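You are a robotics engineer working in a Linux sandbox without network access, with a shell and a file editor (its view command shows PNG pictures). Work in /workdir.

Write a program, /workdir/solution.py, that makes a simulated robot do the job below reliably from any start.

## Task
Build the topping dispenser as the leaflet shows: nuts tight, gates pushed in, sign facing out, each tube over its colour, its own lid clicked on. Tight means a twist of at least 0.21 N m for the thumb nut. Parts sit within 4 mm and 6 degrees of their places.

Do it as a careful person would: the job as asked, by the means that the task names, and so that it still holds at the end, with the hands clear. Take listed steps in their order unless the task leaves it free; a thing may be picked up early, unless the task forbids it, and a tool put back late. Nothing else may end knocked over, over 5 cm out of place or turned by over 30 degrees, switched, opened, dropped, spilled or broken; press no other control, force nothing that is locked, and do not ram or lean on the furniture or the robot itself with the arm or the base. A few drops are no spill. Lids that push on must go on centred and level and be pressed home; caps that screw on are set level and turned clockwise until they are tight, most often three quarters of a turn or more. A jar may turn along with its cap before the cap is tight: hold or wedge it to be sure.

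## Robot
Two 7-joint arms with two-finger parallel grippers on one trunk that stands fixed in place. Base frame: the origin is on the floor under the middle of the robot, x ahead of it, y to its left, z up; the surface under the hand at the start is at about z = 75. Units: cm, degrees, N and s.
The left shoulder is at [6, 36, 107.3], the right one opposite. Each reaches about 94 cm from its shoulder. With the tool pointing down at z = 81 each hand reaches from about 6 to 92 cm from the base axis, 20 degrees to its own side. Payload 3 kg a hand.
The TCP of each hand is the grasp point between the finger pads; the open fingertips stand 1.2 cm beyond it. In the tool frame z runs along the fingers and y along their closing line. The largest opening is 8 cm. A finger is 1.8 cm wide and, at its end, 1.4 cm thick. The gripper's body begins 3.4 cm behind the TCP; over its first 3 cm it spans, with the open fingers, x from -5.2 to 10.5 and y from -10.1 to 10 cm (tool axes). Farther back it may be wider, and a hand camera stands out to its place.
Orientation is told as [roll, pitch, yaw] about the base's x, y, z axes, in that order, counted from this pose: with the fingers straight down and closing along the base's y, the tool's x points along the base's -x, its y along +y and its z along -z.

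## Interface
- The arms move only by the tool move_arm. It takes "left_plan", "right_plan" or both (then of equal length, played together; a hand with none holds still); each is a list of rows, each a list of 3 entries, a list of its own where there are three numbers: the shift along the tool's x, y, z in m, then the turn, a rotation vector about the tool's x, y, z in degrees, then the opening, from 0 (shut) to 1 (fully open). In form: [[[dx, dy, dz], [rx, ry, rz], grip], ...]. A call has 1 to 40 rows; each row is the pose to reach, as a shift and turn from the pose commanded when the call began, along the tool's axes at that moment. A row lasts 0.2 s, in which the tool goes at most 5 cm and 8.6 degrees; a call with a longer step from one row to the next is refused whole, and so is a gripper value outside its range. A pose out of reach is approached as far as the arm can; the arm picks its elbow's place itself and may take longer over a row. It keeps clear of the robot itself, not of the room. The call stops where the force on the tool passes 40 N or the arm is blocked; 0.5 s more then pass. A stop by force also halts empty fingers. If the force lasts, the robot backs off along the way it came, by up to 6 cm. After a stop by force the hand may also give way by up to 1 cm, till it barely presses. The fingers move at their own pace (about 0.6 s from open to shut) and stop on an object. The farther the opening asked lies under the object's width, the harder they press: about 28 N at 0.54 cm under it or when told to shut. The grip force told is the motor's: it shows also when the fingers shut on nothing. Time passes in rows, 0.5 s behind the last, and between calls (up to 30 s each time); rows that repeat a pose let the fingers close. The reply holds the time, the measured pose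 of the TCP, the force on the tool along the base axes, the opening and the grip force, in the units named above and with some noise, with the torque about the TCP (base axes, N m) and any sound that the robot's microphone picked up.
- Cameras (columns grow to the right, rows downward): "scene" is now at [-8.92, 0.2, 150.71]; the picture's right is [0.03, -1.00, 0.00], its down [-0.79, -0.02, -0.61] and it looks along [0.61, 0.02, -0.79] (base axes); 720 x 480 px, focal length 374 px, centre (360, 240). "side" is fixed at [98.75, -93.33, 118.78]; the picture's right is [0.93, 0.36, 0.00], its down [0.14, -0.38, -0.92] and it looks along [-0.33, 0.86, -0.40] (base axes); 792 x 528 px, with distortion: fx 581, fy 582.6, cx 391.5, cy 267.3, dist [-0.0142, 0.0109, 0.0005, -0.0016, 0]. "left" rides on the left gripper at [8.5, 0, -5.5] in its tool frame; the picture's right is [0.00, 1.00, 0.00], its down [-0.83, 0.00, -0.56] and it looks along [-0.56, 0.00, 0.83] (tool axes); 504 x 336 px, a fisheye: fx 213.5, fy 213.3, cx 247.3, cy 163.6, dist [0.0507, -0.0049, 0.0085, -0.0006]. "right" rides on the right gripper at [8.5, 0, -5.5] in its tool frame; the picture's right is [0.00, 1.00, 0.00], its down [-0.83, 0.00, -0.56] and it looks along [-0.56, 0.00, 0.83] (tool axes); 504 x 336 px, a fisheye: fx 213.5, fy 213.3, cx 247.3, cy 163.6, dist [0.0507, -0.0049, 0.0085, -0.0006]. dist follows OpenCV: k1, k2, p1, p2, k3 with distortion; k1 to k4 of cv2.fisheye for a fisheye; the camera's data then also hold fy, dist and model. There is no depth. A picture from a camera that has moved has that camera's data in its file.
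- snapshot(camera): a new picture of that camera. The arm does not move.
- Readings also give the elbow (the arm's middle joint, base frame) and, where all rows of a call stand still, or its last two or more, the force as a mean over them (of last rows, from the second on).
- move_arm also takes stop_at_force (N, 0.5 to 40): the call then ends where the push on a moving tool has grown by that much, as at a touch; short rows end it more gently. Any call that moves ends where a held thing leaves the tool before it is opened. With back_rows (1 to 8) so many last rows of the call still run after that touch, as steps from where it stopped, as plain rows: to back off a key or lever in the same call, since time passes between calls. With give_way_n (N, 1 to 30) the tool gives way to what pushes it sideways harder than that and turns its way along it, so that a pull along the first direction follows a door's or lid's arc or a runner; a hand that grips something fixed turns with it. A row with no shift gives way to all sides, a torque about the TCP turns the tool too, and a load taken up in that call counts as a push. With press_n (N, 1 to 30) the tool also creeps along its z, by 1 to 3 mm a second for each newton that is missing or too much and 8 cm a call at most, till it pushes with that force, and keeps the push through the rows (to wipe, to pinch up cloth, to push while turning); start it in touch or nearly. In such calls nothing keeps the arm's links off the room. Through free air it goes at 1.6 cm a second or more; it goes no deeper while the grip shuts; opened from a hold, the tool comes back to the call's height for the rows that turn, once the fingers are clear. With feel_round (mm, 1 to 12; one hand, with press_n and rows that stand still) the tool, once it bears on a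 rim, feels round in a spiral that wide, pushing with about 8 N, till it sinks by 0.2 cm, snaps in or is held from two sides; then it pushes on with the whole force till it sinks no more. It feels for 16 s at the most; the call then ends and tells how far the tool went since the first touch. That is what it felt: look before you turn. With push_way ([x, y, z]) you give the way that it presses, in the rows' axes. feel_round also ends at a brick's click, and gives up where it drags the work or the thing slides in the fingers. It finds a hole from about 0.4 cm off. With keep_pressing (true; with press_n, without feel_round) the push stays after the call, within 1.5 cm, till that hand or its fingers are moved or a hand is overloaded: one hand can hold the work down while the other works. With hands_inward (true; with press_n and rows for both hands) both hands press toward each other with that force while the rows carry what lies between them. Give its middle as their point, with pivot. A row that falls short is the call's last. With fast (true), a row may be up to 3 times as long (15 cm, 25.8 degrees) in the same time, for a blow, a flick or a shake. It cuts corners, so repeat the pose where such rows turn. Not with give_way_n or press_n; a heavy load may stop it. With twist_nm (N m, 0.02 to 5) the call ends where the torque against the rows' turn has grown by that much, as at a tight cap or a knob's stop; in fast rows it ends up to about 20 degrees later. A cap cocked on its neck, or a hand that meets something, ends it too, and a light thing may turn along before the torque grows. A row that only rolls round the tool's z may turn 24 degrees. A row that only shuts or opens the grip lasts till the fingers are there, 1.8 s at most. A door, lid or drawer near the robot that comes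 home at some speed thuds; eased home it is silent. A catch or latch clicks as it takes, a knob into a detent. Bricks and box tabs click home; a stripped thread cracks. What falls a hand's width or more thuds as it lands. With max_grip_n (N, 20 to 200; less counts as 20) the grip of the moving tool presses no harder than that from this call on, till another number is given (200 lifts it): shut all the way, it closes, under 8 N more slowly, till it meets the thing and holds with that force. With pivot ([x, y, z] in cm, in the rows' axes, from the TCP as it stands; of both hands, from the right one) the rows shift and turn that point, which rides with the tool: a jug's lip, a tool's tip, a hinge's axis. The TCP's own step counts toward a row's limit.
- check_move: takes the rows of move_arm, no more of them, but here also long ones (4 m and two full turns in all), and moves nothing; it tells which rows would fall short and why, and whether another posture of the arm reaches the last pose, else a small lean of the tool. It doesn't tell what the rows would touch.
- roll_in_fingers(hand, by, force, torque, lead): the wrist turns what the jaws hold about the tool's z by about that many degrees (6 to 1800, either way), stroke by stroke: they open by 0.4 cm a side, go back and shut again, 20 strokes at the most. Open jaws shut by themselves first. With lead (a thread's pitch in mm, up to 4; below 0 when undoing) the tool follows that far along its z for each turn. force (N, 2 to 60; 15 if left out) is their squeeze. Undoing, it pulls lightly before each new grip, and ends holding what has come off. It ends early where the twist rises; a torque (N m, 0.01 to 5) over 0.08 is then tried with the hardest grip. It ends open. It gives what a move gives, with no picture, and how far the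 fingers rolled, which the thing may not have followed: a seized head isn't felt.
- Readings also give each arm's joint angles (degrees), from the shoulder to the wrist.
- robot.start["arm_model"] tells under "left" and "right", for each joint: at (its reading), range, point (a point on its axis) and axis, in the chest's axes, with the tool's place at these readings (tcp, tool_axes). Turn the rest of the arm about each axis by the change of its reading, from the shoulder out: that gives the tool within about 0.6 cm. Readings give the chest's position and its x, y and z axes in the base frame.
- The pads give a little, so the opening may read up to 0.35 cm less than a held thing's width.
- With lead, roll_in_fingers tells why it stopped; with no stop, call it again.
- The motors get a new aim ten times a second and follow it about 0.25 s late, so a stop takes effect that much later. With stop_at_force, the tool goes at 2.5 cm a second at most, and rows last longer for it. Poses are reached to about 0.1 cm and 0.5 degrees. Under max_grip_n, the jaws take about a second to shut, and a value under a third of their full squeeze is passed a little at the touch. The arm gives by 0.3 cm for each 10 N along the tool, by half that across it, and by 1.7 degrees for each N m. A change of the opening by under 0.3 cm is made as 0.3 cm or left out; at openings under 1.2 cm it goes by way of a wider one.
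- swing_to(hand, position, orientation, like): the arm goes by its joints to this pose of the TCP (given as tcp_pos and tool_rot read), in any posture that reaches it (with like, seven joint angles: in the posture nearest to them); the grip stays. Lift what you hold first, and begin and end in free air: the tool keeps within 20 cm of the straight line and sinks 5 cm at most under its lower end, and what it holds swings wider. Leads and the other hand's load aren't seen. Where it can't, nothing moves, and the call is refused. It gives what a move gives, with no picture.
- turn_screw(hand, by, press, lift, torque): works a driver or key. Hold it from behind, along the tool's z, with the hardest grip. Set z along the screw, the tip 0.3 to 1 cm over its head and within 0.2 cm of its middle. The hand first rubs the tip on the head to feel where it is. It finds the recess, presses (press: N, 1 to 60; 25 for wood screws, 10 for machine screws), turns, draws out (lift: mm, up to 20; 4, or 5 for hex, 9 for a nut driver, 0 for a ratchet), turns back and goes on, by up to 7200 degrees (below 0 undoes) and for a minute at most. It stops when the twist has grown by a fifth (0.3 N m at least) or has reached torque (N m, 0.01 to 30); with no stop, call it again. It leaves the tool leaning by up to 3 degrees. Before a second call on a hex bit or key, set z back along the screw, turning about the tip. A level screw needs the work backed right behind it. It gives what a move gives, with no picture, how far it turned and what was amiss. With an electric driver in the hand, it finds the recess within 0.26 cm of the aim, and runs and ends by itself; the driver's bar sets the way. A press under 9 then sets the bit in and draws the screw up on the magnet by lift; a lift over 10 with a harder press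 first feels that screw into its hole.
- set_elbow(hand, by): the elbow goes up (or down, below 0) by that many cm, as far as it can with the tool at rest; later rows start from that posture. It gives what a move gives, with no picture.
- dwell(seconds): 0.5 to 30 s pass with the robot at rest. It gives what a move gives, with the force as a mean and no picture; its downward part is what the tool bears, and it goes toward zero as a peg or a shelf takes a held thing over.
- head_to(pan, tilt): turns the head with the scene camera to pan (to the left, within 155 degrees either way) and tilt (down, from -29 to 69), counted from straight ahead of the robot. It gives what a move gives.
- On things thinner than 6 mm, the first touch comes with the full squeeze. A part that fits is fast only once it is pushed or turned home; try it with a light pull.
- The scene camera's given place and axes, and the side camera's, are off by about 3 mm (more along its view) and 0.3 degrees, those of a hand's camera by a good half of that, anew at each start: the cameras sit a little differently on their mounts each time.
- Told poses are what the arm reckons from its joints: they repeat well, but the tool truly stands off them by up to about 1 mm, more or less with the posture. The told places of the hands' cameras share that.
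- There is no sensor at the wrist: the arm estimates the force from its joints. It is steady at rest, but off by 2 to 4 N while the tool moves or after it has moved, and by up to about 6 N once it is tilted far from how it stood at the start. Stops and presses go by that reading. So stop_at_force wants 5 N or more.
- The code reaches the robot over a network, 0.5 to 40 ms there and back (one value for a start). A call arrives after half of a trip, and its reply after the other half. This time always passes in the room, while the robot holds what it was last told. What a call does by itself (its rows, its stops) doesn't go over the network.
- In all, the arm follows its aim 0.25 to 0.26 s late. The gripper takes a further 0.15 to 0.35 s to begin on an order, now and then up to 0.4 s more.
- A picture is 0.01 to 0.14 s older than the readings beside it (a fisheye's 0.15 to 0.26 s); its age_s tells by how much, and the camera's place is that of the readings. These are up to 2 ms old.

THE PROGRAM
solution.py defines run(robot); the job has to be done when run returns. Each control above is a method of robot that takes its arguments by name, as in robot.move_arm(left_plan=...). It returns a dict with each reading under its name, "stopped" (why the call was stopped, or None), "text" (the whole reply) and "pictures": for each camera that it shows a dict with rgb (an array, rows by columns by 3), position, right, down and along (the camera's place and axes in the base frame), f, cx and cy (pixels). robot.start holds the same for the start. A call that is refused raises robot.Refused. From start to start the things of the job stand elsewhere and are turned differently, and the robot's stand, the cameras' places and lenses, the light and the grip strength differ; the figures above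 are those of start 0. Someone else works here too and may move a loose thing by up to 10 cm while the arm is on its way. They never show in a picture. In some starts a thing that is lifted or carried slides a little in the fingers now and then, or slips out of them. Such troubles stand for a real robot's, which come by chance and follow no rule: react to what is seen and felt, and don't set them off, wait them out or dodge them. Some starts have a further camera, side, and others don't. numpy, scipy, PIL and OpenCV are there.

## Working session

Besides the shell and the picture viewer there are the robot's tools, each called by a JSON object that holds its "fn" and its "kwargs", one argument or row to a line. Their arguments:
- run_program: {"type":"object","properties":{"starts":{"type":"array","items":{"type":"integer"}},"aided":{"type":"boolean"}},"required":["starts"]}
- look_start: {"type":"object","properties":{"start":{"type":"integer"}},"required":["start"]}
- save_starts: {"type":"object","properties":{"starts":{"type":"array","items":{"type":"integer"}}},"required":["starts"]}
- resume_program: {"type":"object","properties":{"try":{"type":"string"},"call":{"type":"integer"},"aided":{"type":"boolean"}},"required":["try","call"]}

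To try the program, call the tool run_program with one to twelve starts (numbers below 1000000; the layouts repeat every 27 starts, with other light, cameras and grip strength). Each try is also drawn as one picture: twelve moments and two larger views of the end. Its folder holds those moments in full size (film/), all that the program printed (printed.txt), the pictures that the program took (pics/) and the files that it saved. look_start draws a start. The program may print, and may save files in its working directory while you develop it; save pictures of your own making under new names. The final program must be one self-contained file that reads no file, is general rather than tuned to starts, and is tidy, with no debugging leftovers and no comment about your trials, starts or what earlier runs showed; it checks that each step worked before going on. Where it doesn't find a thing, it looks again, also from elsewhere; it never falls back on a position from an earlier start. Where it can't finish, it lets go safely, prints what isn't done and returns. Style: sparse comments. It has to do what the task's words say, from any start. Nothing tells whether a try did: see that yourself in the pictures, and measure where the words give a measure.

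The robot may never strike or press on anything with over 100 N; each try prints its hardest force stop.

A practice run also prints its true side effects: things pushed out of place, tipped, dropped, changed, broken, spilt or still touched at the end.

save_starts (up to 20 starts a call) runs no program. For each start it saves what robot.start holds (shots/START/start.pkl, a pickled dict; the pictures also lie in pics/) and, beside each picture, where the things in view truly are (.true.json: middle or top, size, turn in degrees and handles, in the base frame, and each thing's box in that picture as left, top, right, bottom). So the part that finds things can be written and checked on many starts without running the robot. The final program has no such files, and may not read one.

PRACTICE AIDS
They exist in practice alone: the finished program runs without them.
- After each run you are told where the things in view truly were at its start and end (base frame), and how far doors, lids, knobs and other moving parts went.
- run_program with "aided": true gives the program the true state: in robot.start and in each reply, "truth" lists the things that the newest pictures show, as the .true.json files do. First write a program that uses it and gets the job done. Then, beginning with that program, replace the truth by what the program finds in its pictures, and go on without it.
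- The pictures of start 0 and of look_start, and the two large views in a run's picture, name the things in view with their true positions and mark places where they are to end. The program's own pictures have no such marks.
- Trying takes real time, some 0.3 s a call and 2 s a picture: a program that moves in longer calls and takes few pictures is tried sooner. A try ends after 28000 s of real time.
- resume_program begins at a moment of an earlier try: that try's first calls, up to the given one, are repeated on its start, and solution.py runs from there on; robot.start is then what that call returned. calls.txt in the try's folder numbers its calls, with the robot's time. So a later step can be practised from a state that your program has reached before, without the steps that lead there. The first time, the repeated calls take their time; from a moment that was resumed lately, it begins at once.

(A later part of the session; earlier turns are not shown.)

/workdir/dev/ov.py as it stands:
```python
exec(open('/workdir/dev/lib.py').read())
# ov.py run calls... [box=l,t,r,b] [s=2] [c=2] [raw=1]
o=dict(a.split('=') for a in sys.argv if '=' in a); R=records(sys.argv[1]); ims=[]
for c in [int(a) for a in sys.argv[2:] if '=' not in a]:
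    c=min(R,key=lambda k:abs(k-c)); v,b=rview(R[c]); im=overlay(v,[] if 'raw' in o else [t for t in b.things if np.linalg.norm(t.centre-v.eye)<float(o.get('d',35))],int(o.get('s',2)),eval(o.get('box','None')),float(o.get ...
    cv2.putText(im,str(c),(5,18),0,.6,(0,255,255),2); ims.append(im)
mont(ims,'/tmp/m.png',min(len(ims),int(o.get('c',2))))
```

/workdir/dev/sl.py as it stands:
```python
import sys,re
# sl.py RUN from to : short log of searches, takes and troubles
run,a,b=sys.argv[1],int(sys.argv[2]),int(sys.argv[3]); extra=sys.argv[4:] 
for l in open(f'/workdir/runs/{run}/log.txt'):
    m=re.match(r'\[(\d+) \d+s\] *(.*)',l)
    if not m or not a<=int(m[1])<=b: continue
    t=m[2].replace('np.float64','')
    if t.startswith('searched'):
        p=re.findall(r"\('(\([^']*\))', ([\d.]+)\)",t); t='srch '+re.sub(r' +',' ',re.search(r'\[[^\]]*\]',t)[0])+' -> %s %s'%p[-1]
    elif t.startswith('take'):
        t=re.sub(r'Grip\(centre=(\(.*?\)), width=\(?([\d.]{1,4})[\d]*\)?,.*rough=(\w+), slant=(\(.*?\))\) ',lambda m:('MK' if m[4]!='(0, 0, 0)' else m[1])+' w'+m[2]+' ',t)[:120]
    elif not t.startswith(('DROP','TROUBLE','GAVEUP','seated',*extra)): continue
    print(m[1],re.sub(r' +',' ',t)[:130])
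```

{"fn": "run_program", "kwargs": {
  "starts": [134,135,136,137,138,139,140,141,142,143,144,145]
}}

```text
start 134: the simulator could not run this start; take another

start 135: the program ran to its end; ended at 2355 s after 976 calls; force stops 0; side effects: none; picture: runs/042_start135/film.png
truly, at the start (base frame, cm): dispenser stand middle [70.8, -0.1, 80.9], turned -179.0 degrees; crumb tray middle [82.8, -37.1, 75.8], turned -98.0 degrees; dispenser bridge middle [50.0, -1.6, 75.8], turned 90.0 degrees; topping sign middle [59.5, -32.0, 76.9], turned 108.0 degrees; topping cup middle [27.1, -27.8, 76.6], turned -10.0 degrees; valve body middle [66.1, 27.7, 77.3], turned 3.0 degrees; slide gate middle [71.6, 31.1, 76.3], turned 95.0 degrees; chocolate chip tube middle [49.9, 46.7, 79.6], turned 102.0 degrees; topping cup middle [53.8, -49.3, 76.6], turned 108.0 degrees; valve body middle [77.1, 47.5, 77.7], turned -47.0 degrees; slide gate middle [78.1, 13.4, 76.3], turned -102.0 degrees; sprinkle tube middle [66.6, 16.2, 79.6], turned -163.0 degrees; topping cup middle [83.2, -15.1, 76.6], turned -126.0 degrees; valve body middle [86.4, 25.6, 77.7], turned 61.0 degrees; slide gate middle [80.8, 34.5, 76.3], turned -59.0 degrees; pistachio tube middle [40.8, 36.6, 79.6], turned -9.0 degrees
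truly, at the end (base frame, cm): dispenser stand middle [61.8, -8.5, 80.9], turned 106.0 degrees; crumb tray middle [61.2, -8.7, 77.4], turned -74.0 degrees; dispenser bridge middle [61.1, -8.7, 85.2], turned 106.0 degrees; topping sign middle [66.6, -7.1, 77.9], turned 106.0 degrees; topping cup middle [59.1, -1.3, 78.6], turned -11.0 degrees; valve body middle [59.2, -1.4, 86.1], turned -73.0 degrees; slide gate middle [63.9, -15.8, 87.4], turned 106.0 degrees; chocolate chip tube middle [63.3, -16.0, 92.1], turned -38.0 degrees; topping cup middle [61.1, -8.7, 78.6], turned 169.0 degrees; valve body middle [63.2, -16.0, 86.1], turned -74.0 degrees; slide gate middle [59.8, -1.2, 87.4], turned 107.0 degrees; sprinkle tube middle [61.3, -8.7, 92.1], turned 170.0 degrees; topping cup middle [63.2, -16.1, 78.6], turned 25.0 degrees; valve body middle [61.2, -8.7, 86.1], turned -74.0 degrees; slide gate middle [61.9, -8.5, 87.4], turned 105.0 degrees; pistachio tube middle [59.2, -1.4, 92.1], turned 23.0 degrees

start 136: the program ran to its end; ended at 2407 s after 999 calls; force stops 1, the hardest at 40 N; side effects: none; picture: runs/042_start136/film.png
truly, at the start (base frame, cm): dispenser stand middle [81.1, 12.5, 80.9], turned 29.0 degrees; crumb tray middle [74.1, -22.8, 75.8], turned 87.0 degrees; dispenser bridge middle [58.1, 10.2, 75.8], turned 86.0 degrees; topping sign middle [62.5, -18.6, 76.9], turned 70.0 degrees; topping cup middle [63.2, -39.6, 76.6], turned -9.0 degrees; valve body middle [76.0, 56.1, 77.7], turned 18.0 degrees; slide gate middle [72.5, 37.4, 76.3], turned 91.0 degrees; chocolate chip tube middle [64.0, 62.2, 79.6], turned 114.0 degrees; topping cup middle [87.1, -9.5, 76.6], turned -156.0 degrees; valve body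 middle [50.1, 57.3, 77.7], turned -54.0 degrees; slide gate middle [83.9, 48.0, 76.3], turned 142.0 degrees; sprinkle tube middle [55.0, 31.2, 80.3], turned 90.0 degrees; topping cup middle [90.7, -18.9, 76.6], turned -106.0 degrees; valve body middle [94.5, 33.4, 77.7], turned -155.0 degrees; slide gate middle [81.0, 36.4, 76.3], turned -86.0 degrees; pistachio tube middle [55.0, 39.4, 80.3], turned 90.0 degrees
truly, at the end (base frame, cm): dispenser stand middle [62.3, 8.3, 80.9], turned 71.0 degrees; crumb tray middle [61.7, 8.6, 77.4], turned 71.0 degrees; dispenser bridge middle [61.6, 8.6, 85.2], turned 71.0 degrees; topping sign middle [66.9, 6.6, 77.9], turned 71.0 degrees; topping cup middle [59.4, 1.4, 78.6], turned 47.0 degrees; valve body middle [59.2, 1.4, 86.1], turned -109.0 degrees; slide gate middle [62.3, 8.3, 87.4], turned 72.0 degrees; chocolate chip tube middle [59.2, 1.4, 92.1], turned -9.0 degrees; topping cup middle [61.7, 8.6, 78.6], turned -40.0 degrees; valve body middle [61.7, 8.5, 86.1], turned -108.0 degrees; slide gate middle [59.9, 1.2, 87.4], turned 71.0 degrees; sprinkle tube middle [61.7, 8.5, 92.1], turned 57.0 degrees; topping cup middle [64.1, 15.7, 78.6], turned -67.0 degrees; valve body middle [64.1, 15.8, 86.1], turned 71.0 degrees; slide gate middle [64.7, 15.6, 87.4], turned 71.0 degrees; pistachio tube middle [64.1, 15.8, 92.1], turned 14.0 degrees

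start 137: the program ran to its end; ended at 6085 s after 1893 calls; force stops 0; side effects: none; picture: runs/042_start137/film.png
truly, at the start (base frame, cm): dispenser stand middle [69.0, -0.2, 80.9], turned 87.0 degrees; crumb tray middle [91.9, -23.5, 75.8], turned 122.0 degrees; dispenser bridge middle [57.5, 3.0, 75.8], turned 90.0 degrees; topping sign middle [74.3, -29.6, 76.9], turned 62.0 degrees; topping cup middle [58.5, -41.4, 76.6], turned -127.0 degrees; valve body middle [75.5, 23.3, 77.4], turned -170.0 degrees; slide gate middle [80.5, 26.9, 76.3], turned -102.0 degrees; chocolate chip tube middle [43.2, 51.5, 79.6], turned -75.0 degrees; topping cup middle [81.9, 6.3, 76.6], turned -176.0 degrees; valve body middle [46.3, 43.5, 77.7], turned 92.0 degrees; slide gate middle [86.4, 50.5, 76.3], turned -169.0 degrees; sprinkle tube middle [89.7, 35.0, 79.6], turned -22.0 degrees; topping cup middle [43.3, -32.5, 76.6], turned 101.0 degrees; valve body middle [74.6, 35.5, 77.7], turned -105.0 degrees; slide gate middle [84.1, 20.2, 76.3], turned -64.0 degrees; pistachio tube middle [55.9, 54.1, 79.6], turned 82.0 degrees
truly, at the end (base frame, cm): dispenser stand middle [64.6, 0.3, 80.9], turned 90.0 degrees; crumb tray middle [63.9, 0.2, 77.4], turned 90.0 degrees; dispenser bridge middle [59.6, -38.4, 78.9], turned -107.0 degrees; topping sign middle [74.3, -29.6, 76.9], turned 62.0 degrees; topping cup middle [58.5, -41.4, 76.6], turned -127.0 degrees; valve body middle [75.5, 23.3, 77.4], turned -170.0 degrees; slide gate middle [80.5, 26.9, 76.3], turned -102.0 degrees; chocolate chip tube middle [43.2, 51.5, 79.6], turned -75.0 degrees; topping cup middle [63.9, 0.3, 78.6], turned 169.0 degrees; valve body middle [46.3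, 43.5, 77.7], turned 92.0 degrees; slide gate middle [86.4, 50.5, 76.3], turned -169.0 degrees; sprinkle tube middle [92.4, 25.1, 77.5], turned 15.0 degrees; topping cup middle [63.9, -7.4, 78.6], turned 147.0 degrees; valve body middle [74.6, 35.5, 77.7], turned -105.0 degrees; slide gate middle [84.1, 20.2, 76.3], turned -64.0 degrees; pistachio tube middle [55.9, 54.1, 79.6], turned 82.0 degrees
Stopped, because there is no way to take the cup. Not done: cup, bridge, thumb nut, thumb nut, valve body, valve body, valve body, slide gate, slide gate, slide gate, tube, tube, tube, brown lid, pink lid, green lid, sign, putting the sign's holder back.

start 138: the program ran to its end; ended at 2079 s after 873 calls; force stops 0; side effects: none; picture: runs/042_start138/film.png
truly, at the start (base frame, cm): dispenser stand middle [75.0, 7.6, 80.9], turned 48.0 degrees; crumb tray middle [74.4, -24.9, 75.8], turned -96.0 degrees; dispenser bridge middle [50.1, 8.4, 75.8], turned 83.0 degrees; topping sign middle [61.9, -24.5, 76.9], turned 108.0 degrees; topping cup middle [49.5, -38.6, 76.6], turned 88.0 degrees; valve body middle [58.0, 31.2, 78.3], turned 90.0 degrees; slide gate middle [69.5, 36.8, 76.3], turned 116.0 degrees; chocolate chip tube middle [46.1, 54.4, 79.6], turned -83.0 degrees; topping cup middle [33.8, -19.1, 76.6], turned 21.0 degrees; valve body middle [39.2, 39.1, 77.7], turned 153.0 degrees; slide gate middle [39.5, 46.6, 76.3], turned -66.0 degrees; sprinkle tube middle [58.2, 58.4, 79.6], turned 71.0 degrees; topping cup middle [43.4, -22.4, 76.6], turned -149.0 degrees; valve body middle [83.1, 40.6, 77.7], turned -113.0 degrees; slide gate middle [72.3, 56.1, 76.3], turned -27.0 degrees; pistachio tube middle [68.2, 46.9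, 79.6], turned -106.0 degrees
truly, at the end (base frame, cm): dispenser stand middle [63.5, 10.5, 80.9], turned 82.0 degrees; crumb tray middle [62.8, 10.6, 77.4], turned -98.0 degrees; dispenser bridge middle [62.8, 10.6, 85.2], turned 82.0 degrees; topping sign middle [68.4, 9.7, 77.9], turned 82.0 degrees; topping cup middle [61.8, 3.1, 78.6], turned 125.0 degrees; valve body middle [62.8, 10.6, 86.1], turned 82.0 degrees; slide gate middle [62.4, 2.9, 87.4], turned 82.0 degrees; chocolate chip tube middle [61.7, 3.0, 92.1], turned -152.0 degrees; topping cup middle [63.9, 18.0, 78.6], turned 148.0 degrees; valve body middle [63.8, 18.0, 86.1], turned -98.0 degrees; slide gate middle [63.4, 10.5, 87.4], turned 82.0 degrees; sprinkle tube middle [62.8, 10.7, 92.1], turned -87.0 degrees; topping cup middle [62.9, 10.6, 78.6], turned 158.0 degrees; valve body middle [61.7, 3.0, 86.1], turned 82.0 degrees; slide gate middle [64.5, 17.9, 87.4], turned 82.0 degrees; pistachio tube middle [63.7, 18.0, 92.1], turned 170.0 degrees

start 139: the program ran to its end; ended at 3506 s after 1300 calls; force stops 0; side effects: none; picture: runs/042_start139/film.png
truly, at the start (base frame, cm): dispenser stand middle [67.5, -17.6, 80.9], turned -97.0 degrees; crumb tray middle [53.1, 24.1, 75.8], turned 11.0 degrees; dispenser bridge middle [80.7, -17.8, 75.8], turned -92.0 degrees; topping sign middle [68.5, 9.9, 76.9], turned -94.0 degrees; topping cup middle [70.3, 26.9, 76.6], turned -10.0 degrees; valve body middle [70.3, -39.3, 78.3], turned -92.0 degrees; slide gate middle [46.3, -20.0, 76.3], turned 97.0 degrees; chocolate chip tube middle [63.4, -66.2, 79.6], turned 19.0 degrees; topping cup middle [42.8, 0.6, 76.6], turned -96.0 degrees; valve body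 middle [74.7, -70.0, 77.7], turned 34.0 degrees; slide gate middle [39.5, -24.4, 76.3], turned -6.0 degrees; sprinkle tube middle [78.3, -39.5, 80.3], turned -92.0 degrees; topping cup middle [76.4, 19.0, 76.6], turned 176.0 degrees; valve body middle [39.9, -40.7, 77.7], turned 21.0 degrees; slide gate middle [44.2, -32.6, 76.3], turned 4.0 degrees; pistachio tube middle [90.6, -57.5, 79.6], turned -17.0 degrees
truly, at the end (base frame, cm): dispenser stand middle [54.0, -3.8, 80.9], turned 116.0 degrees; crumb tray middle [53.4, -4.1, 77.4], turned -64.0 degrees; dispenser bridge middle [53.4, -4.2, 85.2], turned -64.0 degrees; topping sign middle [36.1, -9.4, 76.9], turned -60.0 degrees; topping cup middle [56.7, -11.0, 78.6], turned 130.0 degrees; valve body middle [56.7, -10.9, 86.1], turned -64.0 degrees; slide gate middle [57.3, -10.6, 87.4], turned 115.0 degrees; chocolate chip tube middle [56.7, -11.0, 92.1], turned 89.0 degrees; topping cup middle [53.5, -4.2, 78.6], turned -70.0 degrees; valve body middle [53.4, -4.1, 86.1], turned 116.0 degrees; slide gate middle [50.7, 3.0, 87.4], turned 115.0 degrees; sprinkle tube middle [84.4, -21.5, 77.5], turned -23.0 degrees; topping cup middle [50.2, 2.7, 78.6], turned -38.0 degrees; valve body middle [50.1, 2.7, 86.1], turned 115.0 degrees; slide gate middle [54.0, -3.8, 87.4], turned 116.0 degrees; pistachio tube middle [90.6, -57.5, 79.6], turned -17.0 degrees
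Stopped, because there is no way to take the tube. Not done: tube, tube, brown lid, pink lid, green lid, sign, putting the sign's holder back.

start 140: the program ran to its end; ended at 2396 s after 1022 calls; force stops 0; side effects: none; picture: runs/042_start140/film.png
truly, at the start (base frame, cm): dispenser stand middle [84.1, -10.3, 80.9], turned -9.0 degrees; crumb tray middle [77.3, -33.6, 75.8], turned -61.0 degrees; dispenser bridge middle [49.3, 3.8, 75.8], turned 87.0 degrees; topping sign middle [61.6, -29.2, 76.9], turned 110.0 degrees; topping cup middle [34.2, -35.7, 76.6], turned 26.0 degrees; valve body middle [70.9, 9.4, 77.7], turned -178.0 degrees; slide gate middle [63.1, 15.8, 76.3], turned -81.0 degrees; chocolate chip tube middle [72.6, 29.6, 79.6], turned 26.0 degrees; topping cup middle [55.8, -43.9, 76.6], turned 150.0 degrees; valve body middle [71.2, 41.8, 77.7], turned 8.0 degrees; slide gate middle [80.7, 32.3, 76.3], turned -6.0 degrees; sprinkle tube middle [50.0, 26.2, 80.3], turned 90.0 degrees; topping cup middle [61.9, 6.7, 76.6], turned -176.0 degrees; valve body middle [40.8, 34.5, 77.7], turned -163.0 degrees; slide gate middle [46.3, 51.6, 76.3], turned 82.0 degrees; pistachio tube middle [62.3, 55.0, 77.5], turned 167.0 degrees
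truly, at the end (base frame, cm): dispenser stand middle [62.6, 2.1, 80.9], turned 84.0 degrees; crumb tray middle [61.9, 2.2, 77.4], turned 84.0 degrees; dispenser bridge middle [61.9, 2.2, 85.2], turned 84.0 degrees; topping sign middle [67.5, 1.6, 77.9], turned 84.0 degrees; topping cup middle [62.8, 9.6, 78.6], turned -26.0 degrees; valve body middle [61.9, 2.2, 86.1], turned -96.0 degrees; slide gate middle [62.6, 2.1, 87.4], turned 84.0 degrees; chocolate chip tube middle [61.0, -5.4, 92.1], turned -10.0 degrees; topping cup middle [61.3, -5.3, 78.6], turned -140.0 degrees; valve body middle [61.1, -5.5, 86.1], turned 84.0 degrees; slide gate middle [63.4, 9.7, 87.4], turned 84.0 degrees; sprinkle tube middle [62.0, 2.3, 92.1], turned 43.0 degrees; topping cup middle [61.9, 2.1, 78.6], turned 178.0 degrees; valve body middle [62.7, 9.7, 86.1], turned -95.0 degrees; slide gate middle [61.8, -5.5, 87.4], turned 84.0 degrees; pistachio tube middle [62.7, 9.7, 92.1], turned 13.0 degrees

start 141: the program ran to its end; ended at 2275 s after 975 calls; force stops 0; side effects: none; picture: runs/042_start141/film.png
truly, at the start (base frame, cm): dispenser stand middle [67.0, 7.9, 80.9], turned 92.0 degrees; crumb tray middle [70.8, -25.0, 75.8], turned 90.0 degrees; dispenser bridge middle [49.9, 1.9, 75.8], turned 80.0 degrees; topping sign middle [62.4, -25.7, 76.9], turned 95.0 degrees; topping cup middle [39.6, -21.6, 76.6], turned 85.0 degrees; valve body middle [68.3, 35.3, 77.7], turned -171.0 degrees; slide gate middle [39.9, 42.2, 76.3], turned 134.0 degrees; chocolate chip tube middle [57.3, 54.4, 79.6], turned 79.0 degrees; topping cup middle [54.5, -26.3, 76.6], turned 148.0 degrees; valve body middle [67.8, 48.8, 77.7], turned -82.0 degrees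; slide gate middle [76.7, 43.1, 76.3], turned 97.0 degrees; sprinkle tube middle [48.9, 29.8, 80.3], turned 88.0 degrees; topping cup middle [79.8, -7.6, 76.6], turned -154.0 degrees; valve body middle [46.4, 55.1, 77.7], turned 67.0 degrees; slide gate middle [82.2, 50.8, 76.3], turned -99.0 degrees; pistachio tube middle [73.4, 56.8, 79.6], turned -131.0 degrees
truly, at the end (base frame, cm): dispenser stand middle [63.4, 6.5, 80.9], turned 79.0 degrees; crumb tray middle [62.6, 6.8, 77.4], turned 79.0 degrees; dispenser bridge middle [62.7, 6.7, 85.2], turned 79.0 degrees; topping sign middle [68.2, 5.6, 77.9], turned 79.0 degrees; topping cup middle [64.1, 14.3, 78.6], turned -2.0 degrees; valve body middle [61.2, -0.8, 86.1], turned 79.0 degrees; slide gate middle [63.4, 6.6, 87.4], turned 79.0 degrees; chocolate chip tube middle [61.3, -0.8, 92.1], turned 33.0 degrees; topping cup middle [61.3, -0.6, 78.6], turned 178.0 degrees; valve body middle [62.7, 6.7, 86.1], turned -101.0 degrees; slide gate middle [61.9, -0.9, 87.4], turned 79.0 degrees; sprinkle tube middle [62.8, 6.8, 92.1], turned 30.0 degrees; topping cup middle [62.5, 6.8, 78.6], turned -150.0 degrees; valve body middle [64.2, 14.2, 86.1], turned 79.0 degrees; slide gate middle [64.9, 14.0, 87.4], turned 79.0 degrees; pistachio tube middle [64.3, 14.2, 92.1], turned 99.0 degrees

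start 142: the program ran to its end; ended at 2838 s after 1194 calls; force stops 0; side effects: none; picture: runs/042_start142/film.png
truly, at the start (base frame, cm): dispenser stand middle [63.2, -21.1, 80.9], turned -88.0 degrees; crumb tray middle [45.5, 2.2, 75.8], turned -118.0 degrees; dispenser bridge middle [75.3, -22.7, 75.8], turned -90.0 degrees; topping sign middle [64.5, 8.5, 76.9], turned -85.0 degrees; topping cup middle [53.0, 20.5, 76.6], turned -110.0 degrees; valve body middle [65.5, -46.0, 78.3], turned -89.0 degrees; slide gate middle [51.8, -75.4, 76.3], turned -88.0 degrees; chocolate chip tube middle [87.8, -58.8, 79.6], turned -13.0 degrees; topping cup middle [74.8, 0.9, 76.6], turned 148.0 degrees; valve body middle [55.6, -48.2, 77.7], turned -25.0 degrees; slide gate middle [51.2, -29.2, 76.3], turned -111.0 degrees; sprinkle tube middle [44.5, -47.9, 79.6], turned 83.0 degrees; topping cup middle [50.1, -16.0, 76.6], turned 103.0 degrees; valve body middle [86.9, -70.6, 77.7], turned 108.0 degrees; slide gate middle [47.1, -59.1, 76.3], turned -142.0 degrees; pistachio tube middle [68.6, -75.4, 79.6], turned -40.0 degrees
truly, at the end (base frame, cm): dispenser stand middle [45.9, 5.5, 80.9], turned 110.0 degrees; crumb tray middle [45.2, 5.2, 77.4], turned -70.0 degrees; dispenser bridge middle [45.2, 5.3, 85.2], turned -70.0 degrees; topping sign middle [50.5, 7.2, 77.9], turned 110.0 degrees; topping cup middle [45.2, 5.1, 78.6], turned -105.0 degrees; valve body middle [45.2, 5.3, 86.1], turned 110.0 degrees; slide gate middle [46.0, 5.6, 87.4], turned 110.0 degrees; chocolate chip tube middle [47.8, -1.9, 92.1], turned 15.0 degrees; topping cup middle [42.6, 12.3, 78.6], turned 138.0 degrees; valve body middle [47.8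, -1.9, 86.1], turned -70.0 degrees; slide gate middle [43.3, 12.7, 87.4], turned 110.0 degrees; sprinkle tube middle [45.1, 5.3, 92.1], turned 178.0 degrees; topping cup middle [47.8, -1.9, 78.6], turned 138.0 degrees; valve body middle [42.6, 12.5, 86.1], turned -70.0 degrees; slide gate middle [48.4, -1.6, 87.4], turned 110.0 degrees; pistachio tube middle [42.7, 12.5, 92.1], turned 40.0 degrees

start 143: the program ran to its end; ended at 2007 s after 856 calls; force stops 3, the hardest at 40 N; side effects: none; picture: runs/042_start143/film.png
truly, at the start (base frame, cm): dispenser stand middle [63.2, 6.8, 80.9], turned 91.0 degrees; crumb tray middle [86.3, -23.5, 75.8], turned -89.0 degrees; dispenser bridge middle [49.7, 7.7, 75.8], turned 87.0 degrees; topping sign middle [59.6, -21.3, 76.9], turned 62.0 degrees; topping cup middle [46.6, -40.7, 76.6], turned 25.0 degrees; valve body middle [33.5, 47.0, 77.7], turned 122.0 degrees; slide gate middle [86.5, 3.3, 76.3], turned -117.0 degrees; chocolate chip tube middle [72.1, 41.7, 79.6], turned -63.0 degrees; topping cup middle [76.8, -2.0, 76.6], turned -151.0 degrees; valve body middle [82.9, 54.5, 77.7], turned -89.0 degrees; slide gate middle [81.0, 19.1, 76.3], turned 103.0 degrees; sprinkle tube middle [53.6, 33.3, 80.3], turned 89.0 degrees; topping cup middle [33.8, -13.4, 76.6], turned 115.0 degrees; valve body middle [44.8, 42.5, 77.7], turned 157.0 degrees; slide gate middle [86.6, 34.5, 76.3], turned 148.0 degrees; pistachio tube middle [70.0, 52.1, 79.6], turned 166.0 degrees
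truly, at the end (base frame, cm): dispenser stand middle [61.7, 6.4, 80.9], turned 90.0 degrees; crumb tray middle [61.0, 6.4, 77.4], turned -90.0 degrees; dispenser bridge middle [61.0, 6.5, 85.2], turned 90.0 degrees; topping sign middle [66.6, 6.4, 77.9], turned 90.0 degrees; topping cup middle [61.1, -1.2, 78.6], turned 71.0 degrees; valve body middle [60.9, 14.1, 86.1], turned 90.0 degrees; slide gate middle [61.6, 6.5, 87.4], turned 90.0 degrees; chocolate chip tube middle [61.0, -1.1, 92.1], turned -78.0 degrees; topping cup middle [61.0, 6.4, 78.6], turned -152.0 degrees; valve body middle [61.0, -1.2, 86.1], turned 90.0 degrees; slide gate middle [61.7, -1.2, 87.4], turned 90.0 degrees; sprinkle tube middle [60.9, 6.5, 92.1], turned 31.0 degrees; topping cup middle [61.0, 14.0, 78.6], turned 70.0 degrees; valve body middle [60.9, 6.5, 86.1], turned 90.0 degrees; slide gate middle [61.6, 14.1, 87.4], turned 90.0 degrees; pistachio tube middle [61.0, 14.1, 92.1], turned 46.0 degrees

start 144: the program ran to its end; ended at 3321 s after 1193 calls; force stops 1, the hardest at 41 N; side effects: td valve2 on the floor; td gate2 on the floor; picture: runs/042_start144/film.png
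truly, at the start (base frame, cm): dispenser stand middle [57.2, -19.0, 80.9], turned -91.0 degrees; crumb tray middle [45.4, 5.3, 75.8], turned 165.0 degrees; dispenser bridge middle [70.9, -24.1, 75.8], turned -93.0 degrees; topping sign middle [65.4, 6.9, 76.9], turned -89.0 degrees; topping cup middle [69.7, 22.7, 76.6], turned -87.0 degrees; valve body middle [40.7, -55.5, 77.7], turned -177.0 degrees; slide gate middle [54.7, -52.9, 76.3], turned -80.0 degrees; chocolate chip tube middle [52.3, -75.6, 79.6], turned -169.0 degrees; topping cup middle [75.7, 30.1, 76.6], turned 176.0 degrees; valve body middle [62.4, -76.7, 77.7], turned 157.0 degrees; slide gate middle [39.4, -33.7, 76.3], turned -113.0 degrees; sprinkle tube middle [75.0, -46.2, 80.3], turned -90.0 degrees; topping cup middle [43.0, -17.5, 76.6], turned -82.0 degrees; valve body middle [52.7, -41.5, 77.7], turned 96.0 degrees; slide gate middle [47.8, -62.9, 76.3], turned 153.0 degrees; pistachio tube middle [73.5, -72.5, 79.6], turned -97.0 degrees
truly, at the end (base frame, cm): dispenser stand middle [41.1, 14.6, 80.9], turned 91.0 degrees; crumb tray middle [40.5, 14.7, 77.4], turned -89.0 degrees; dispenser bridge middle [40.4, 14.6, 85.2], turned -89.0 degrees; topping sign middle [65.4, 6.9, 76.9], turned -89.0 degrees; topping cup middle [40.8, 7.2, 78.6], turned -25.0 degrees; valve body middle [40.4, 14.6, 86.1], turned -90.0 degrees; slide gate middle [54.7, -52.9, 76.3], turned -80.0 degrees; chocolate chip tube middle [37.0, -71.2, 79.6], turned 160.0 degrees; topping cup middle [40.5, 14.6, 78.6], turned 148.0 degrees; valve body middle [40.4, 22.2, 86.1], turned -89.0 degrees; slide gate middle [39.4, -33.7, 76.3], turned -113.0 degrees; sprinkle tube middle [75.0, -46.2, 80.3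], turned -90.0 degrees; topping cup middle [40.4, 22.2, 78.6], turned -37.0 degrees; valve body middle [24.7, 18.2, 2.4], turned -62.0 degrees; slide gate middle [21.6, 21.7, 2.5], turned -37.0 degrees; pistachio tube middle [73.5, -72.5, 79.6], turned -97.0 degrees
Stopped, because the slide gate can't be found. Not done: slide gate, slide gate, slide gate, tube, tube, tube, brown lid, pink lid, green lid, sign, putting the sign's holder back.

start 145: the program ran to its end; ended at 2346 s after 991 calls; force stops 0; side effects: none; picture: runs/042_start145/film.png
truly, at the start (base frame, cm): dispenser stand middle [63.2, 7.4, 80.9], turned 80.0 degrees; crumb tray middle [82.8, -14.1, 75.8], turned -119.0 degrees; dispenser bridge middle [50.0, 8.4, 75.8], turned 90.0 degrees; topping sign middle [65.3, -22.8, 76.9], turned 98.0 degrees; topping cup middle [59.7, -37.4, 76.6], turned -138.0 degrees; valve body middle [72.6, 47.6, 77.7], turned -49.0 degrees; slide gate middle [80.0, 28.8, 76.3], turned -125.0 degrees; chocolate chip tube middle [49.7, 60.7, 79.6], turned 16.0 degrees; topping cup middle [55.2, -18.7, 76.6], turned 55.0 degrees; valve body middle [57.8, 57.2, 77.7], turned 177.0 degrees; slide gate middle [37.8, 46.6, 76.3], turned -149.0 degrees; sprinkle tube middle [50.0, 31.2, 80.3], turned 90.0 degrees; topping cup middle [52.5, -27.6, 76.6], turned 173.0 degrees; valve body middle [65.1, 48.1, 77.7], turned -3.0 degrees; slide gate middle [82.9, 15.4, 76.3], turned 87.0 degrees; pistachio tube middle [69.7, 33.9, 79.6], turned -69.0 degrees
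truly, at the end (base frame, cm): dispenser stand middle [63.1, 7.4, 80.9], turned 80.0 degrees; crumb tray middle [62.5, 7.6, 77.4], turned -100.0 degrees; dispenser bridge middle [62.4, 7.6, 85.2], turned 80.0 degrees; topping sign middle [68.0, 6.6, 77.9], turned 80.0 degrees; topping cup middle [61.2, 0.2, 78.6], turned -87.0 degrees; valve body middle [62.4, 7.6, 86.1], turned -100.0 degrees; slide gate middle [64.4, 15.0, 87.4], turned 79.0 degrees; chocolate chip tube middle [61.1, 0.1, 92.1], turned -158.0 degrees; topping cup middle [62.5, 7.6, 78.6], turned 59.0 degrees; valve body middle [63.8, 15.1, 86.1], turned 79.0 degrees; slide gate middle [61.8, 0.0, 87.4], turned 80.0 degrees; sprinkle tube middle [62.5, 7.7, 92.1], turned 96.0 degrees; topping cup middle [63.8, 15.1, 78.6], turned 102.0 degrees; valve body middle [61.1, 0.1, 86.1], turned -100.0 degrees; slide gate middle [63.1, 7.5, 87.4], turned 80.0 degrees; pistachio tube middle [63.8, 15.1, 92.1], turned -154.0 degrees
```

```bash
cd /workdir; cat /tmp/dry_042.txt | cut -c1-150; for s in 135 136 137 138 139 140 141 142 143 144 145; do echo == $s $(grep -c snap runs/042_start$s/log.txt); grep -E "TROUBLE" runs/042_start$s/log.txt | cut -c1-150; done
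```

```text
2 ok calls 553 rows 4172 876s 1:bridge t3/6 s5/9 11:body 12:gate 21:holder
4 ok calls 628 rows 4752 759s 1:holder 1:nut 1:cup 1:cup t46/71 s36/72 14:gate 17:tube 18:lid 20:lid 21:holder
5 ok calls 664 rows 4855 746s 1:lid 1:bridge 1:cup 1:body 1:gate 1:nut t11/10 s39/79 12:gate 13:gate 14:gate 17:tube 17:tube 21:holder
6 ok calls 538 rows 3921 633s t7/13 s0/0 12:gate 13:gate 18:lid 21:holder
8 ok calls 544 rows 3906 841s t2/3 s1/2 5:cup 8:tube 12:gate 21:holder
11 ok calls 547 rows 3937 806s 1:bridge t3/5 s4/7 12:gate 14:gate 21:holder
12 ok calls 564 rows 4276 754s 1:bridge t4/8 s1/2 11:body 12:gate 13:gate 21:holder
13 ok calls 617 rows 4410 576s 1:bridge 1:lid 1:lid 1:nut 1:tube 1:nut 1:gate t3/5 s38/77 12:gate 21:holder
14 ok calls 601 rows 4349 339s 1:lid 1:nut t8/1 s33/64 8:body 8:tube 8:nut 12:gate 14:gate 21:holder
15 ok calls 619 rows 4521 359s 1:bridge 1:lid 1:cup 1:nut t12/6 s23/43 12:gate 13:gate 14:tube 14:gate 21:holder
16 ok calls 541 rows 3826 291s 5:cup 11:body 12:gate 14:gate 21:holder
17 ok calls 612 rows 4567 310s 1:holder 1:lid 1:gate 1:cup 1:cup t35/56 s43/89 13:gate 14:gate 21:holder
18 ok calls 531 rows 3931 242s 1:tray t7/11 s22/41 12:gate 21:holder
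19 ok calls 533 rows 3869 292s t6/12 s2/3 12:gate 13:gate 21:holder
20 ok calls 506 rows 3750 263s 12:gate 21:holder
21 ok calls 585 rows 4251 344s 1:gate t3/6 s3/6 5:cup 11:body 11:body 12:gate 14:gate 21:holder
22 ok calls 590 rows 4359 325s 1:bridge 1:gate 1:gate 1:tube t25/44 s33/64 12:gate 13:gate 21:holder
24 ok calls 535 rows 3954 252s 1:tray t3/6 s25/47 12:gate 21:holder
23 ok calls 606 rows 4576 384s 1:tray 1:nut 1:nut 1:cup t6/9 s61/160 5:cup 13:gate 14:gate 21:holder
26 ok calls 503 rows 3659 249s 12:gate 21:holder
25 ok calls 610 rows 4622 345s 1:bridge 1:holder 1:cup 1:body t22/36 s34/66 12:gate 13:gate 14:gate 21:holder
== 135 6
== 136 6
[57 380s] TROUBLE a move was stopped: stopped in row 21 (left hand): the force on the tool passed its limit at 40 N (the readings are from after the s
[513 2073s] TROUBLE the slide gate has slipped
== 137 0
[47 393s] TROUBLE the bridge has slipped
[117 955s] TROUBLE the brown lid can't be found
[169 1266s] TROUBLE the brown lid can't be found
[223 1487s] TROUBLE the brown lid can't be found
[271 1705s] TROUBLE the brown lid can't be found
[322 1980s] TROUBLE the brown lid can't be found
[374 2275s] TROUBLE the brown lid can't be found
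[512 2887s] TROUBLE the cup can't be found
[601 3343s] TROUBLE the cup can't be found
[861 4344s] TROUBLE the fingers didn't shut well on the tube
[988 4943s] TROUBLE the cup can't be found
[1098 5445s] TROUBLE the cup can't be found
[1197 5793s] TROUBLE the cup can't be found
[1299 6165s] TROUBLE the cup can't be found
[1399 6528s] TROUBLE the cup can't be found
[1504 6935s] TROUBLE the cup can't be found
[1596 7266s] TROUBLE the cup can't be found
[1694 7602s] TROUBLE the cup can't be found
[1892 8294s] TROUBLE there is no way to take the cup
== 138 6
== 139 0
[121 568s] TROUBLE a move was stopped: stopped in row 12 (right hand): the held thing left the tool; the commanded pose is now the measured one
[146 703s] TROUBLE a move was stopped: stopped in row 12 (right hand): the held thing left the tool; the commanded pose is now the measured one
[172 818s] TROUBLE a move was stopped: stopped in row 13 (left hand): the held thing left the tool; the commanded pose is now the measured one
[196 922s] TROUBLE a move was stopped: stopped in row 14 (left hand): the held thing left the tool; the commanded pose is now the measured one
[223 1008s] TROUBLE a move was stopped: stopped in row 16 (left hand): the held thing left the tool; the commanded pose is now the measured one
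[305 1275s] TROUBLE the cup has slipped
[408 1549s] TROUBLE the bridge has slipped
[602 2366s] TROUBLE the valve body has slipped
[632 2437s] TROUBLE the valve body has slipped
[694 2597s] TROUBLE the valve body has slipped
[727 2702s] TROUBLE the valve body has slipped
[815 2952s] TROUBLE the other hand can't hold the stand
[1081 4161s] TROUBLE the tube has slipped
[1104 4263s] TROUBLE there is no way to take the tube
[1133 4396s] TROUBLE there is no way to take the tube
[1159 4534s] TROUBLE there is no way to take the tube
[1179 4640s] TROUBLE there is no way to take the tube
[1208 4777s] TROUBLE there is no way to take the tube
[1226 4890s] TROUBLE there is no way to take the tube
[1250 5018s] TROUBLE there is no way to take the tube
[1276 5154s] TROUBLE there is no way to take the tube
[1299 5254s] TROUBLE there is no way to take the tube
== 140 6
[176 847s] TROUBLE the crumb tray has slipped
== 141 6
[391 1621s] TROUBLE the valve body isn't in its place
[934 3784s] TROUBLE the sign holder has slipped
== 142 6
[132 684s] TROUBLE a move was stopped: stopped in row 12 (left hand): the held thing left the tool; the commanded pose is now the measured one
[307 1235s] TROUBLE the fingers didn't shut well on the bridge
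[789 3352s] TROUBLE the tube has slipped
[934 3735s] TROUBLE the pink lid has slipped
[998 4011s] TROUBLE a move wouldn't be safe for the arm
[1161 4468s] TROUBLE the sign holder has slipped
== 143 6
== 144 0
[144 715s] TROUBLE the crumb tray has slipped
[270 1119s] TROUBLE the bridge has slipped
[649 2579s] TROUBLE the right hand has no free way
[722 2862s] TROUBLE the slide gate isn't in its place
[780 3132s] TROUBLE the slide gate can't be found
[850 3471s] TROUBLE the slide gate can't be found
[897 3675s] TROUBLE the slide gate can't be found
[949 4012s] TROUBLE the slide gate can't be found
[1011 4294s] TROUBLE the slide gate can't be found
[1070 4601s] TROUBLE the slide gate can't be found
[1130 4878s] TROUBLE the slide gate can't be found
[1191 5152s] TROUBLE the slide gate can't be found
== 145 6
[219 984s] TROUBLE there is no way to take the thumb nut
[656 2971s] TROUBLE there is no way to take the tube
```

```bash
cd /workdir && python dev/sl.py 042_start137 30 125 | cut -c1-130; echo ...; python dev/sl.py 042_start137 375 520 | cut -c1-130;  echo ...; python dev/sl.py 042_start137 600 900 | grep -v srch | cut -c1-130; python dev/ov.py 042_start137 60 62 64 s=1.3 c=3
```

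```text
34 take bridge (57.65 2.92 75.00|89.8 t0.0) right (0, 0, 2.46) w5.54 lean 0 3.61
47 TROUBLE the bridge has slipped
66 srch [ 61.72 -39.75 77.61] -> (59.65 -38.57 75.00|73.1 t0.0) 0.67
72 srch [ 62.87 -28.27 75.69] -> (60.61 -30.65 76.20|0.0 t0.0) 0.19
78 srch [ 55.97 -53.48 76.89] -> (57.12 -49.56 76.20|-0.0 t0.0) 0.19
78 srch [ 56.92 -48.38 76.89] -> (57.53 -45.76 75.00|-177.8 t0.0) 0.3
78 srch [ 55.42 -44.54 78.99] -> (58.87 -41.68 78.08|-177.9 t55.2) 0.36
98 srch [ 58.25 -45.29 76.89] -> (57.58 -45.80 78.85|-179.1 t11.0) 0.3
105 srch [ 59.03 -41.14 78.47] -> (58.86 -41.71 78.08|-178.0 t55.2) 0.23
111 srch [ 57.49 -45.7 79.52] -> (57.56 -45.68 78.85|-175.8 t11.0) 0.25
117 srch [ 57.53 -45.76 75.69] -> (56.56 -47.99 77.84|165.9 t59.5) 0.28
117 TROUBLE the brown lid can't be found
...
387 srch [ 62.87 -28.27 75.69] -> (60.61 -30.68 76.20|0.0 t0.0) 0.2
393 srch [ 56.26 -52.25 76.89] -> (57.34 -48.10 77.52|167.8 t59.1) 0.26
393 srch [ 57.49 -47.11 76.89] -> (57.62 -45.75 78.88|-178.1 t10.3) 0.28
393 srch [ 58.58 -49.91 77.79] -> (57.67 -45.76 78.88|-178.7 t11.7) 0.28
393 srch [ 55.58 -44.95 78.99] -> (58.87 -41.76 78.06|176.2 t56.9) 0.33
413 srch [ 58.28 -45.21 76.89] -> (57.65 -47.49 76.20|-0.0 t0.0) 0.19
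413 srch [ 57.92 -51.97 77.79] -> (57.65 -47.52 76.20|0.0 t0.0) 0.19
420 srch [ 59.03 -41.21 78.43] -> (57.37 -45.98 78.91|168.2 t12.7) 0.3
426 srch [ 57.57 -45.66 79.55] -> (57.55 -45.77 78.88|-178.1 t11.7) 0.23
432 srch [ 58.55 -41.46 76.58] -> (56.50 -42.30 78.15|-0.0 t180.0) 0.25
438 srch [ 70.61 -35.55 76.58] -> (70.98 -35.28 75.00|0.0 t0.0) 0.23
444 srch [ 60.22 -31.2 77.78] -> (59.36 -33.35 75.00|-0.0 t0.0) 0.2
444 srch [ 58.34 -38.17 77.78] -> (58.36 -38.06 79.35|-0.0 t180.0) 0.26
444 srch [ 54.6 -40.12 77.45] -> (58.36 -38.06 79.35|-0.0 t180.0) 0.26
451 srch [ 84.27 -16.88 77.85] -> (84.12 -17.63 78.83|-143.4 t150.2) 0.32
478 srch [87.25 36.08 76.58] -> (87.25 36.41 75.00|0.0 t0.0) 0.36
481 srch [28.58 60.82 76.58] -> (28.67 61.01 75.00|0.0 t0.0) 0.29
487 srch [51.58 56.09 76.58] -> (51.63 56.29 75.00|0.0 t0.0) 0.26
487 srch [ 58.36 -38.06 77.78] -> (58.36 -38.06 79.35|-0.0 t180.0) 0.26
494 srch [65.44 14.46 78.17] -> (64.92 14.81 78.15|0.0 t180.0) 0.26
500 srch [87.25 36.41 76.58] -> (87.21 36.38 75.00|-0.0 t0.0) 0.29
508 srch [ 84.39 -16.9 77.46] -> (85.87 -16.85 77.45|-56.5 t90.0) 0.27
512 srch [28.67 61.01 76.58] -> (28.65 61.16 75.00|0.0 t0.0) 0.25
512 TROUBLE the cup can't be found
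...
601 TROUBLE the cup can't be found
771 take crumb tray (91.92 -23.55 75.00|121.6 t0.0) right (8, 3.6, 2.15) w0.3 lean 15 16.12
794 seated [ 0.03 -0.04 0.07 0.27 2.6 -0.22] 0.59
801 seated [-0.05 0.08 -0.1 0.82 -0.12 0.52] 0.57
801 take cup (43.39 -32.51 75.00|0.0 t0.0) right (0, 0, 3.25) w4.9 lean 10 1.31
828 seated [-0.05 0.04 -0.02 1.07 -0.41 -0. ] 0.67
828 take cup (81.94 6.35 75.00|0.0 t0.0) left (0, 0, 2.95) w4.9 lean 10 1.74
850 seated [ 0.02 0.07 0.03 0.37 -1.11 -0. ] 0.61
850 take tube (89.78 35.14 75.00|-0.0 t0.0) left (0, 0, 7.4) w5.0 lean 15 2.20
861 TROUBLE the fingers didn't shut well on the tubeTraceback (most recent call last):
  File "/workdir/dev/ov.py", line 5, in <module>
    c=min(R,key=lambda k:abs(k-c)); v,b=rview(R[c]); im=overlay(v,[] if 'raw' in o else [t for t in b.things if np.linalg.norm(t.centre-v.eye)<float(o.get('d',35))],int(o.get('s',2)),eval(o.get('box','None')),float(o.get('g',.7)))
                                                                                                                                                                     ~~~^^^^^^^^^^^^^^
ValueError: invalid literal for int() with base 10: '1.3'
```

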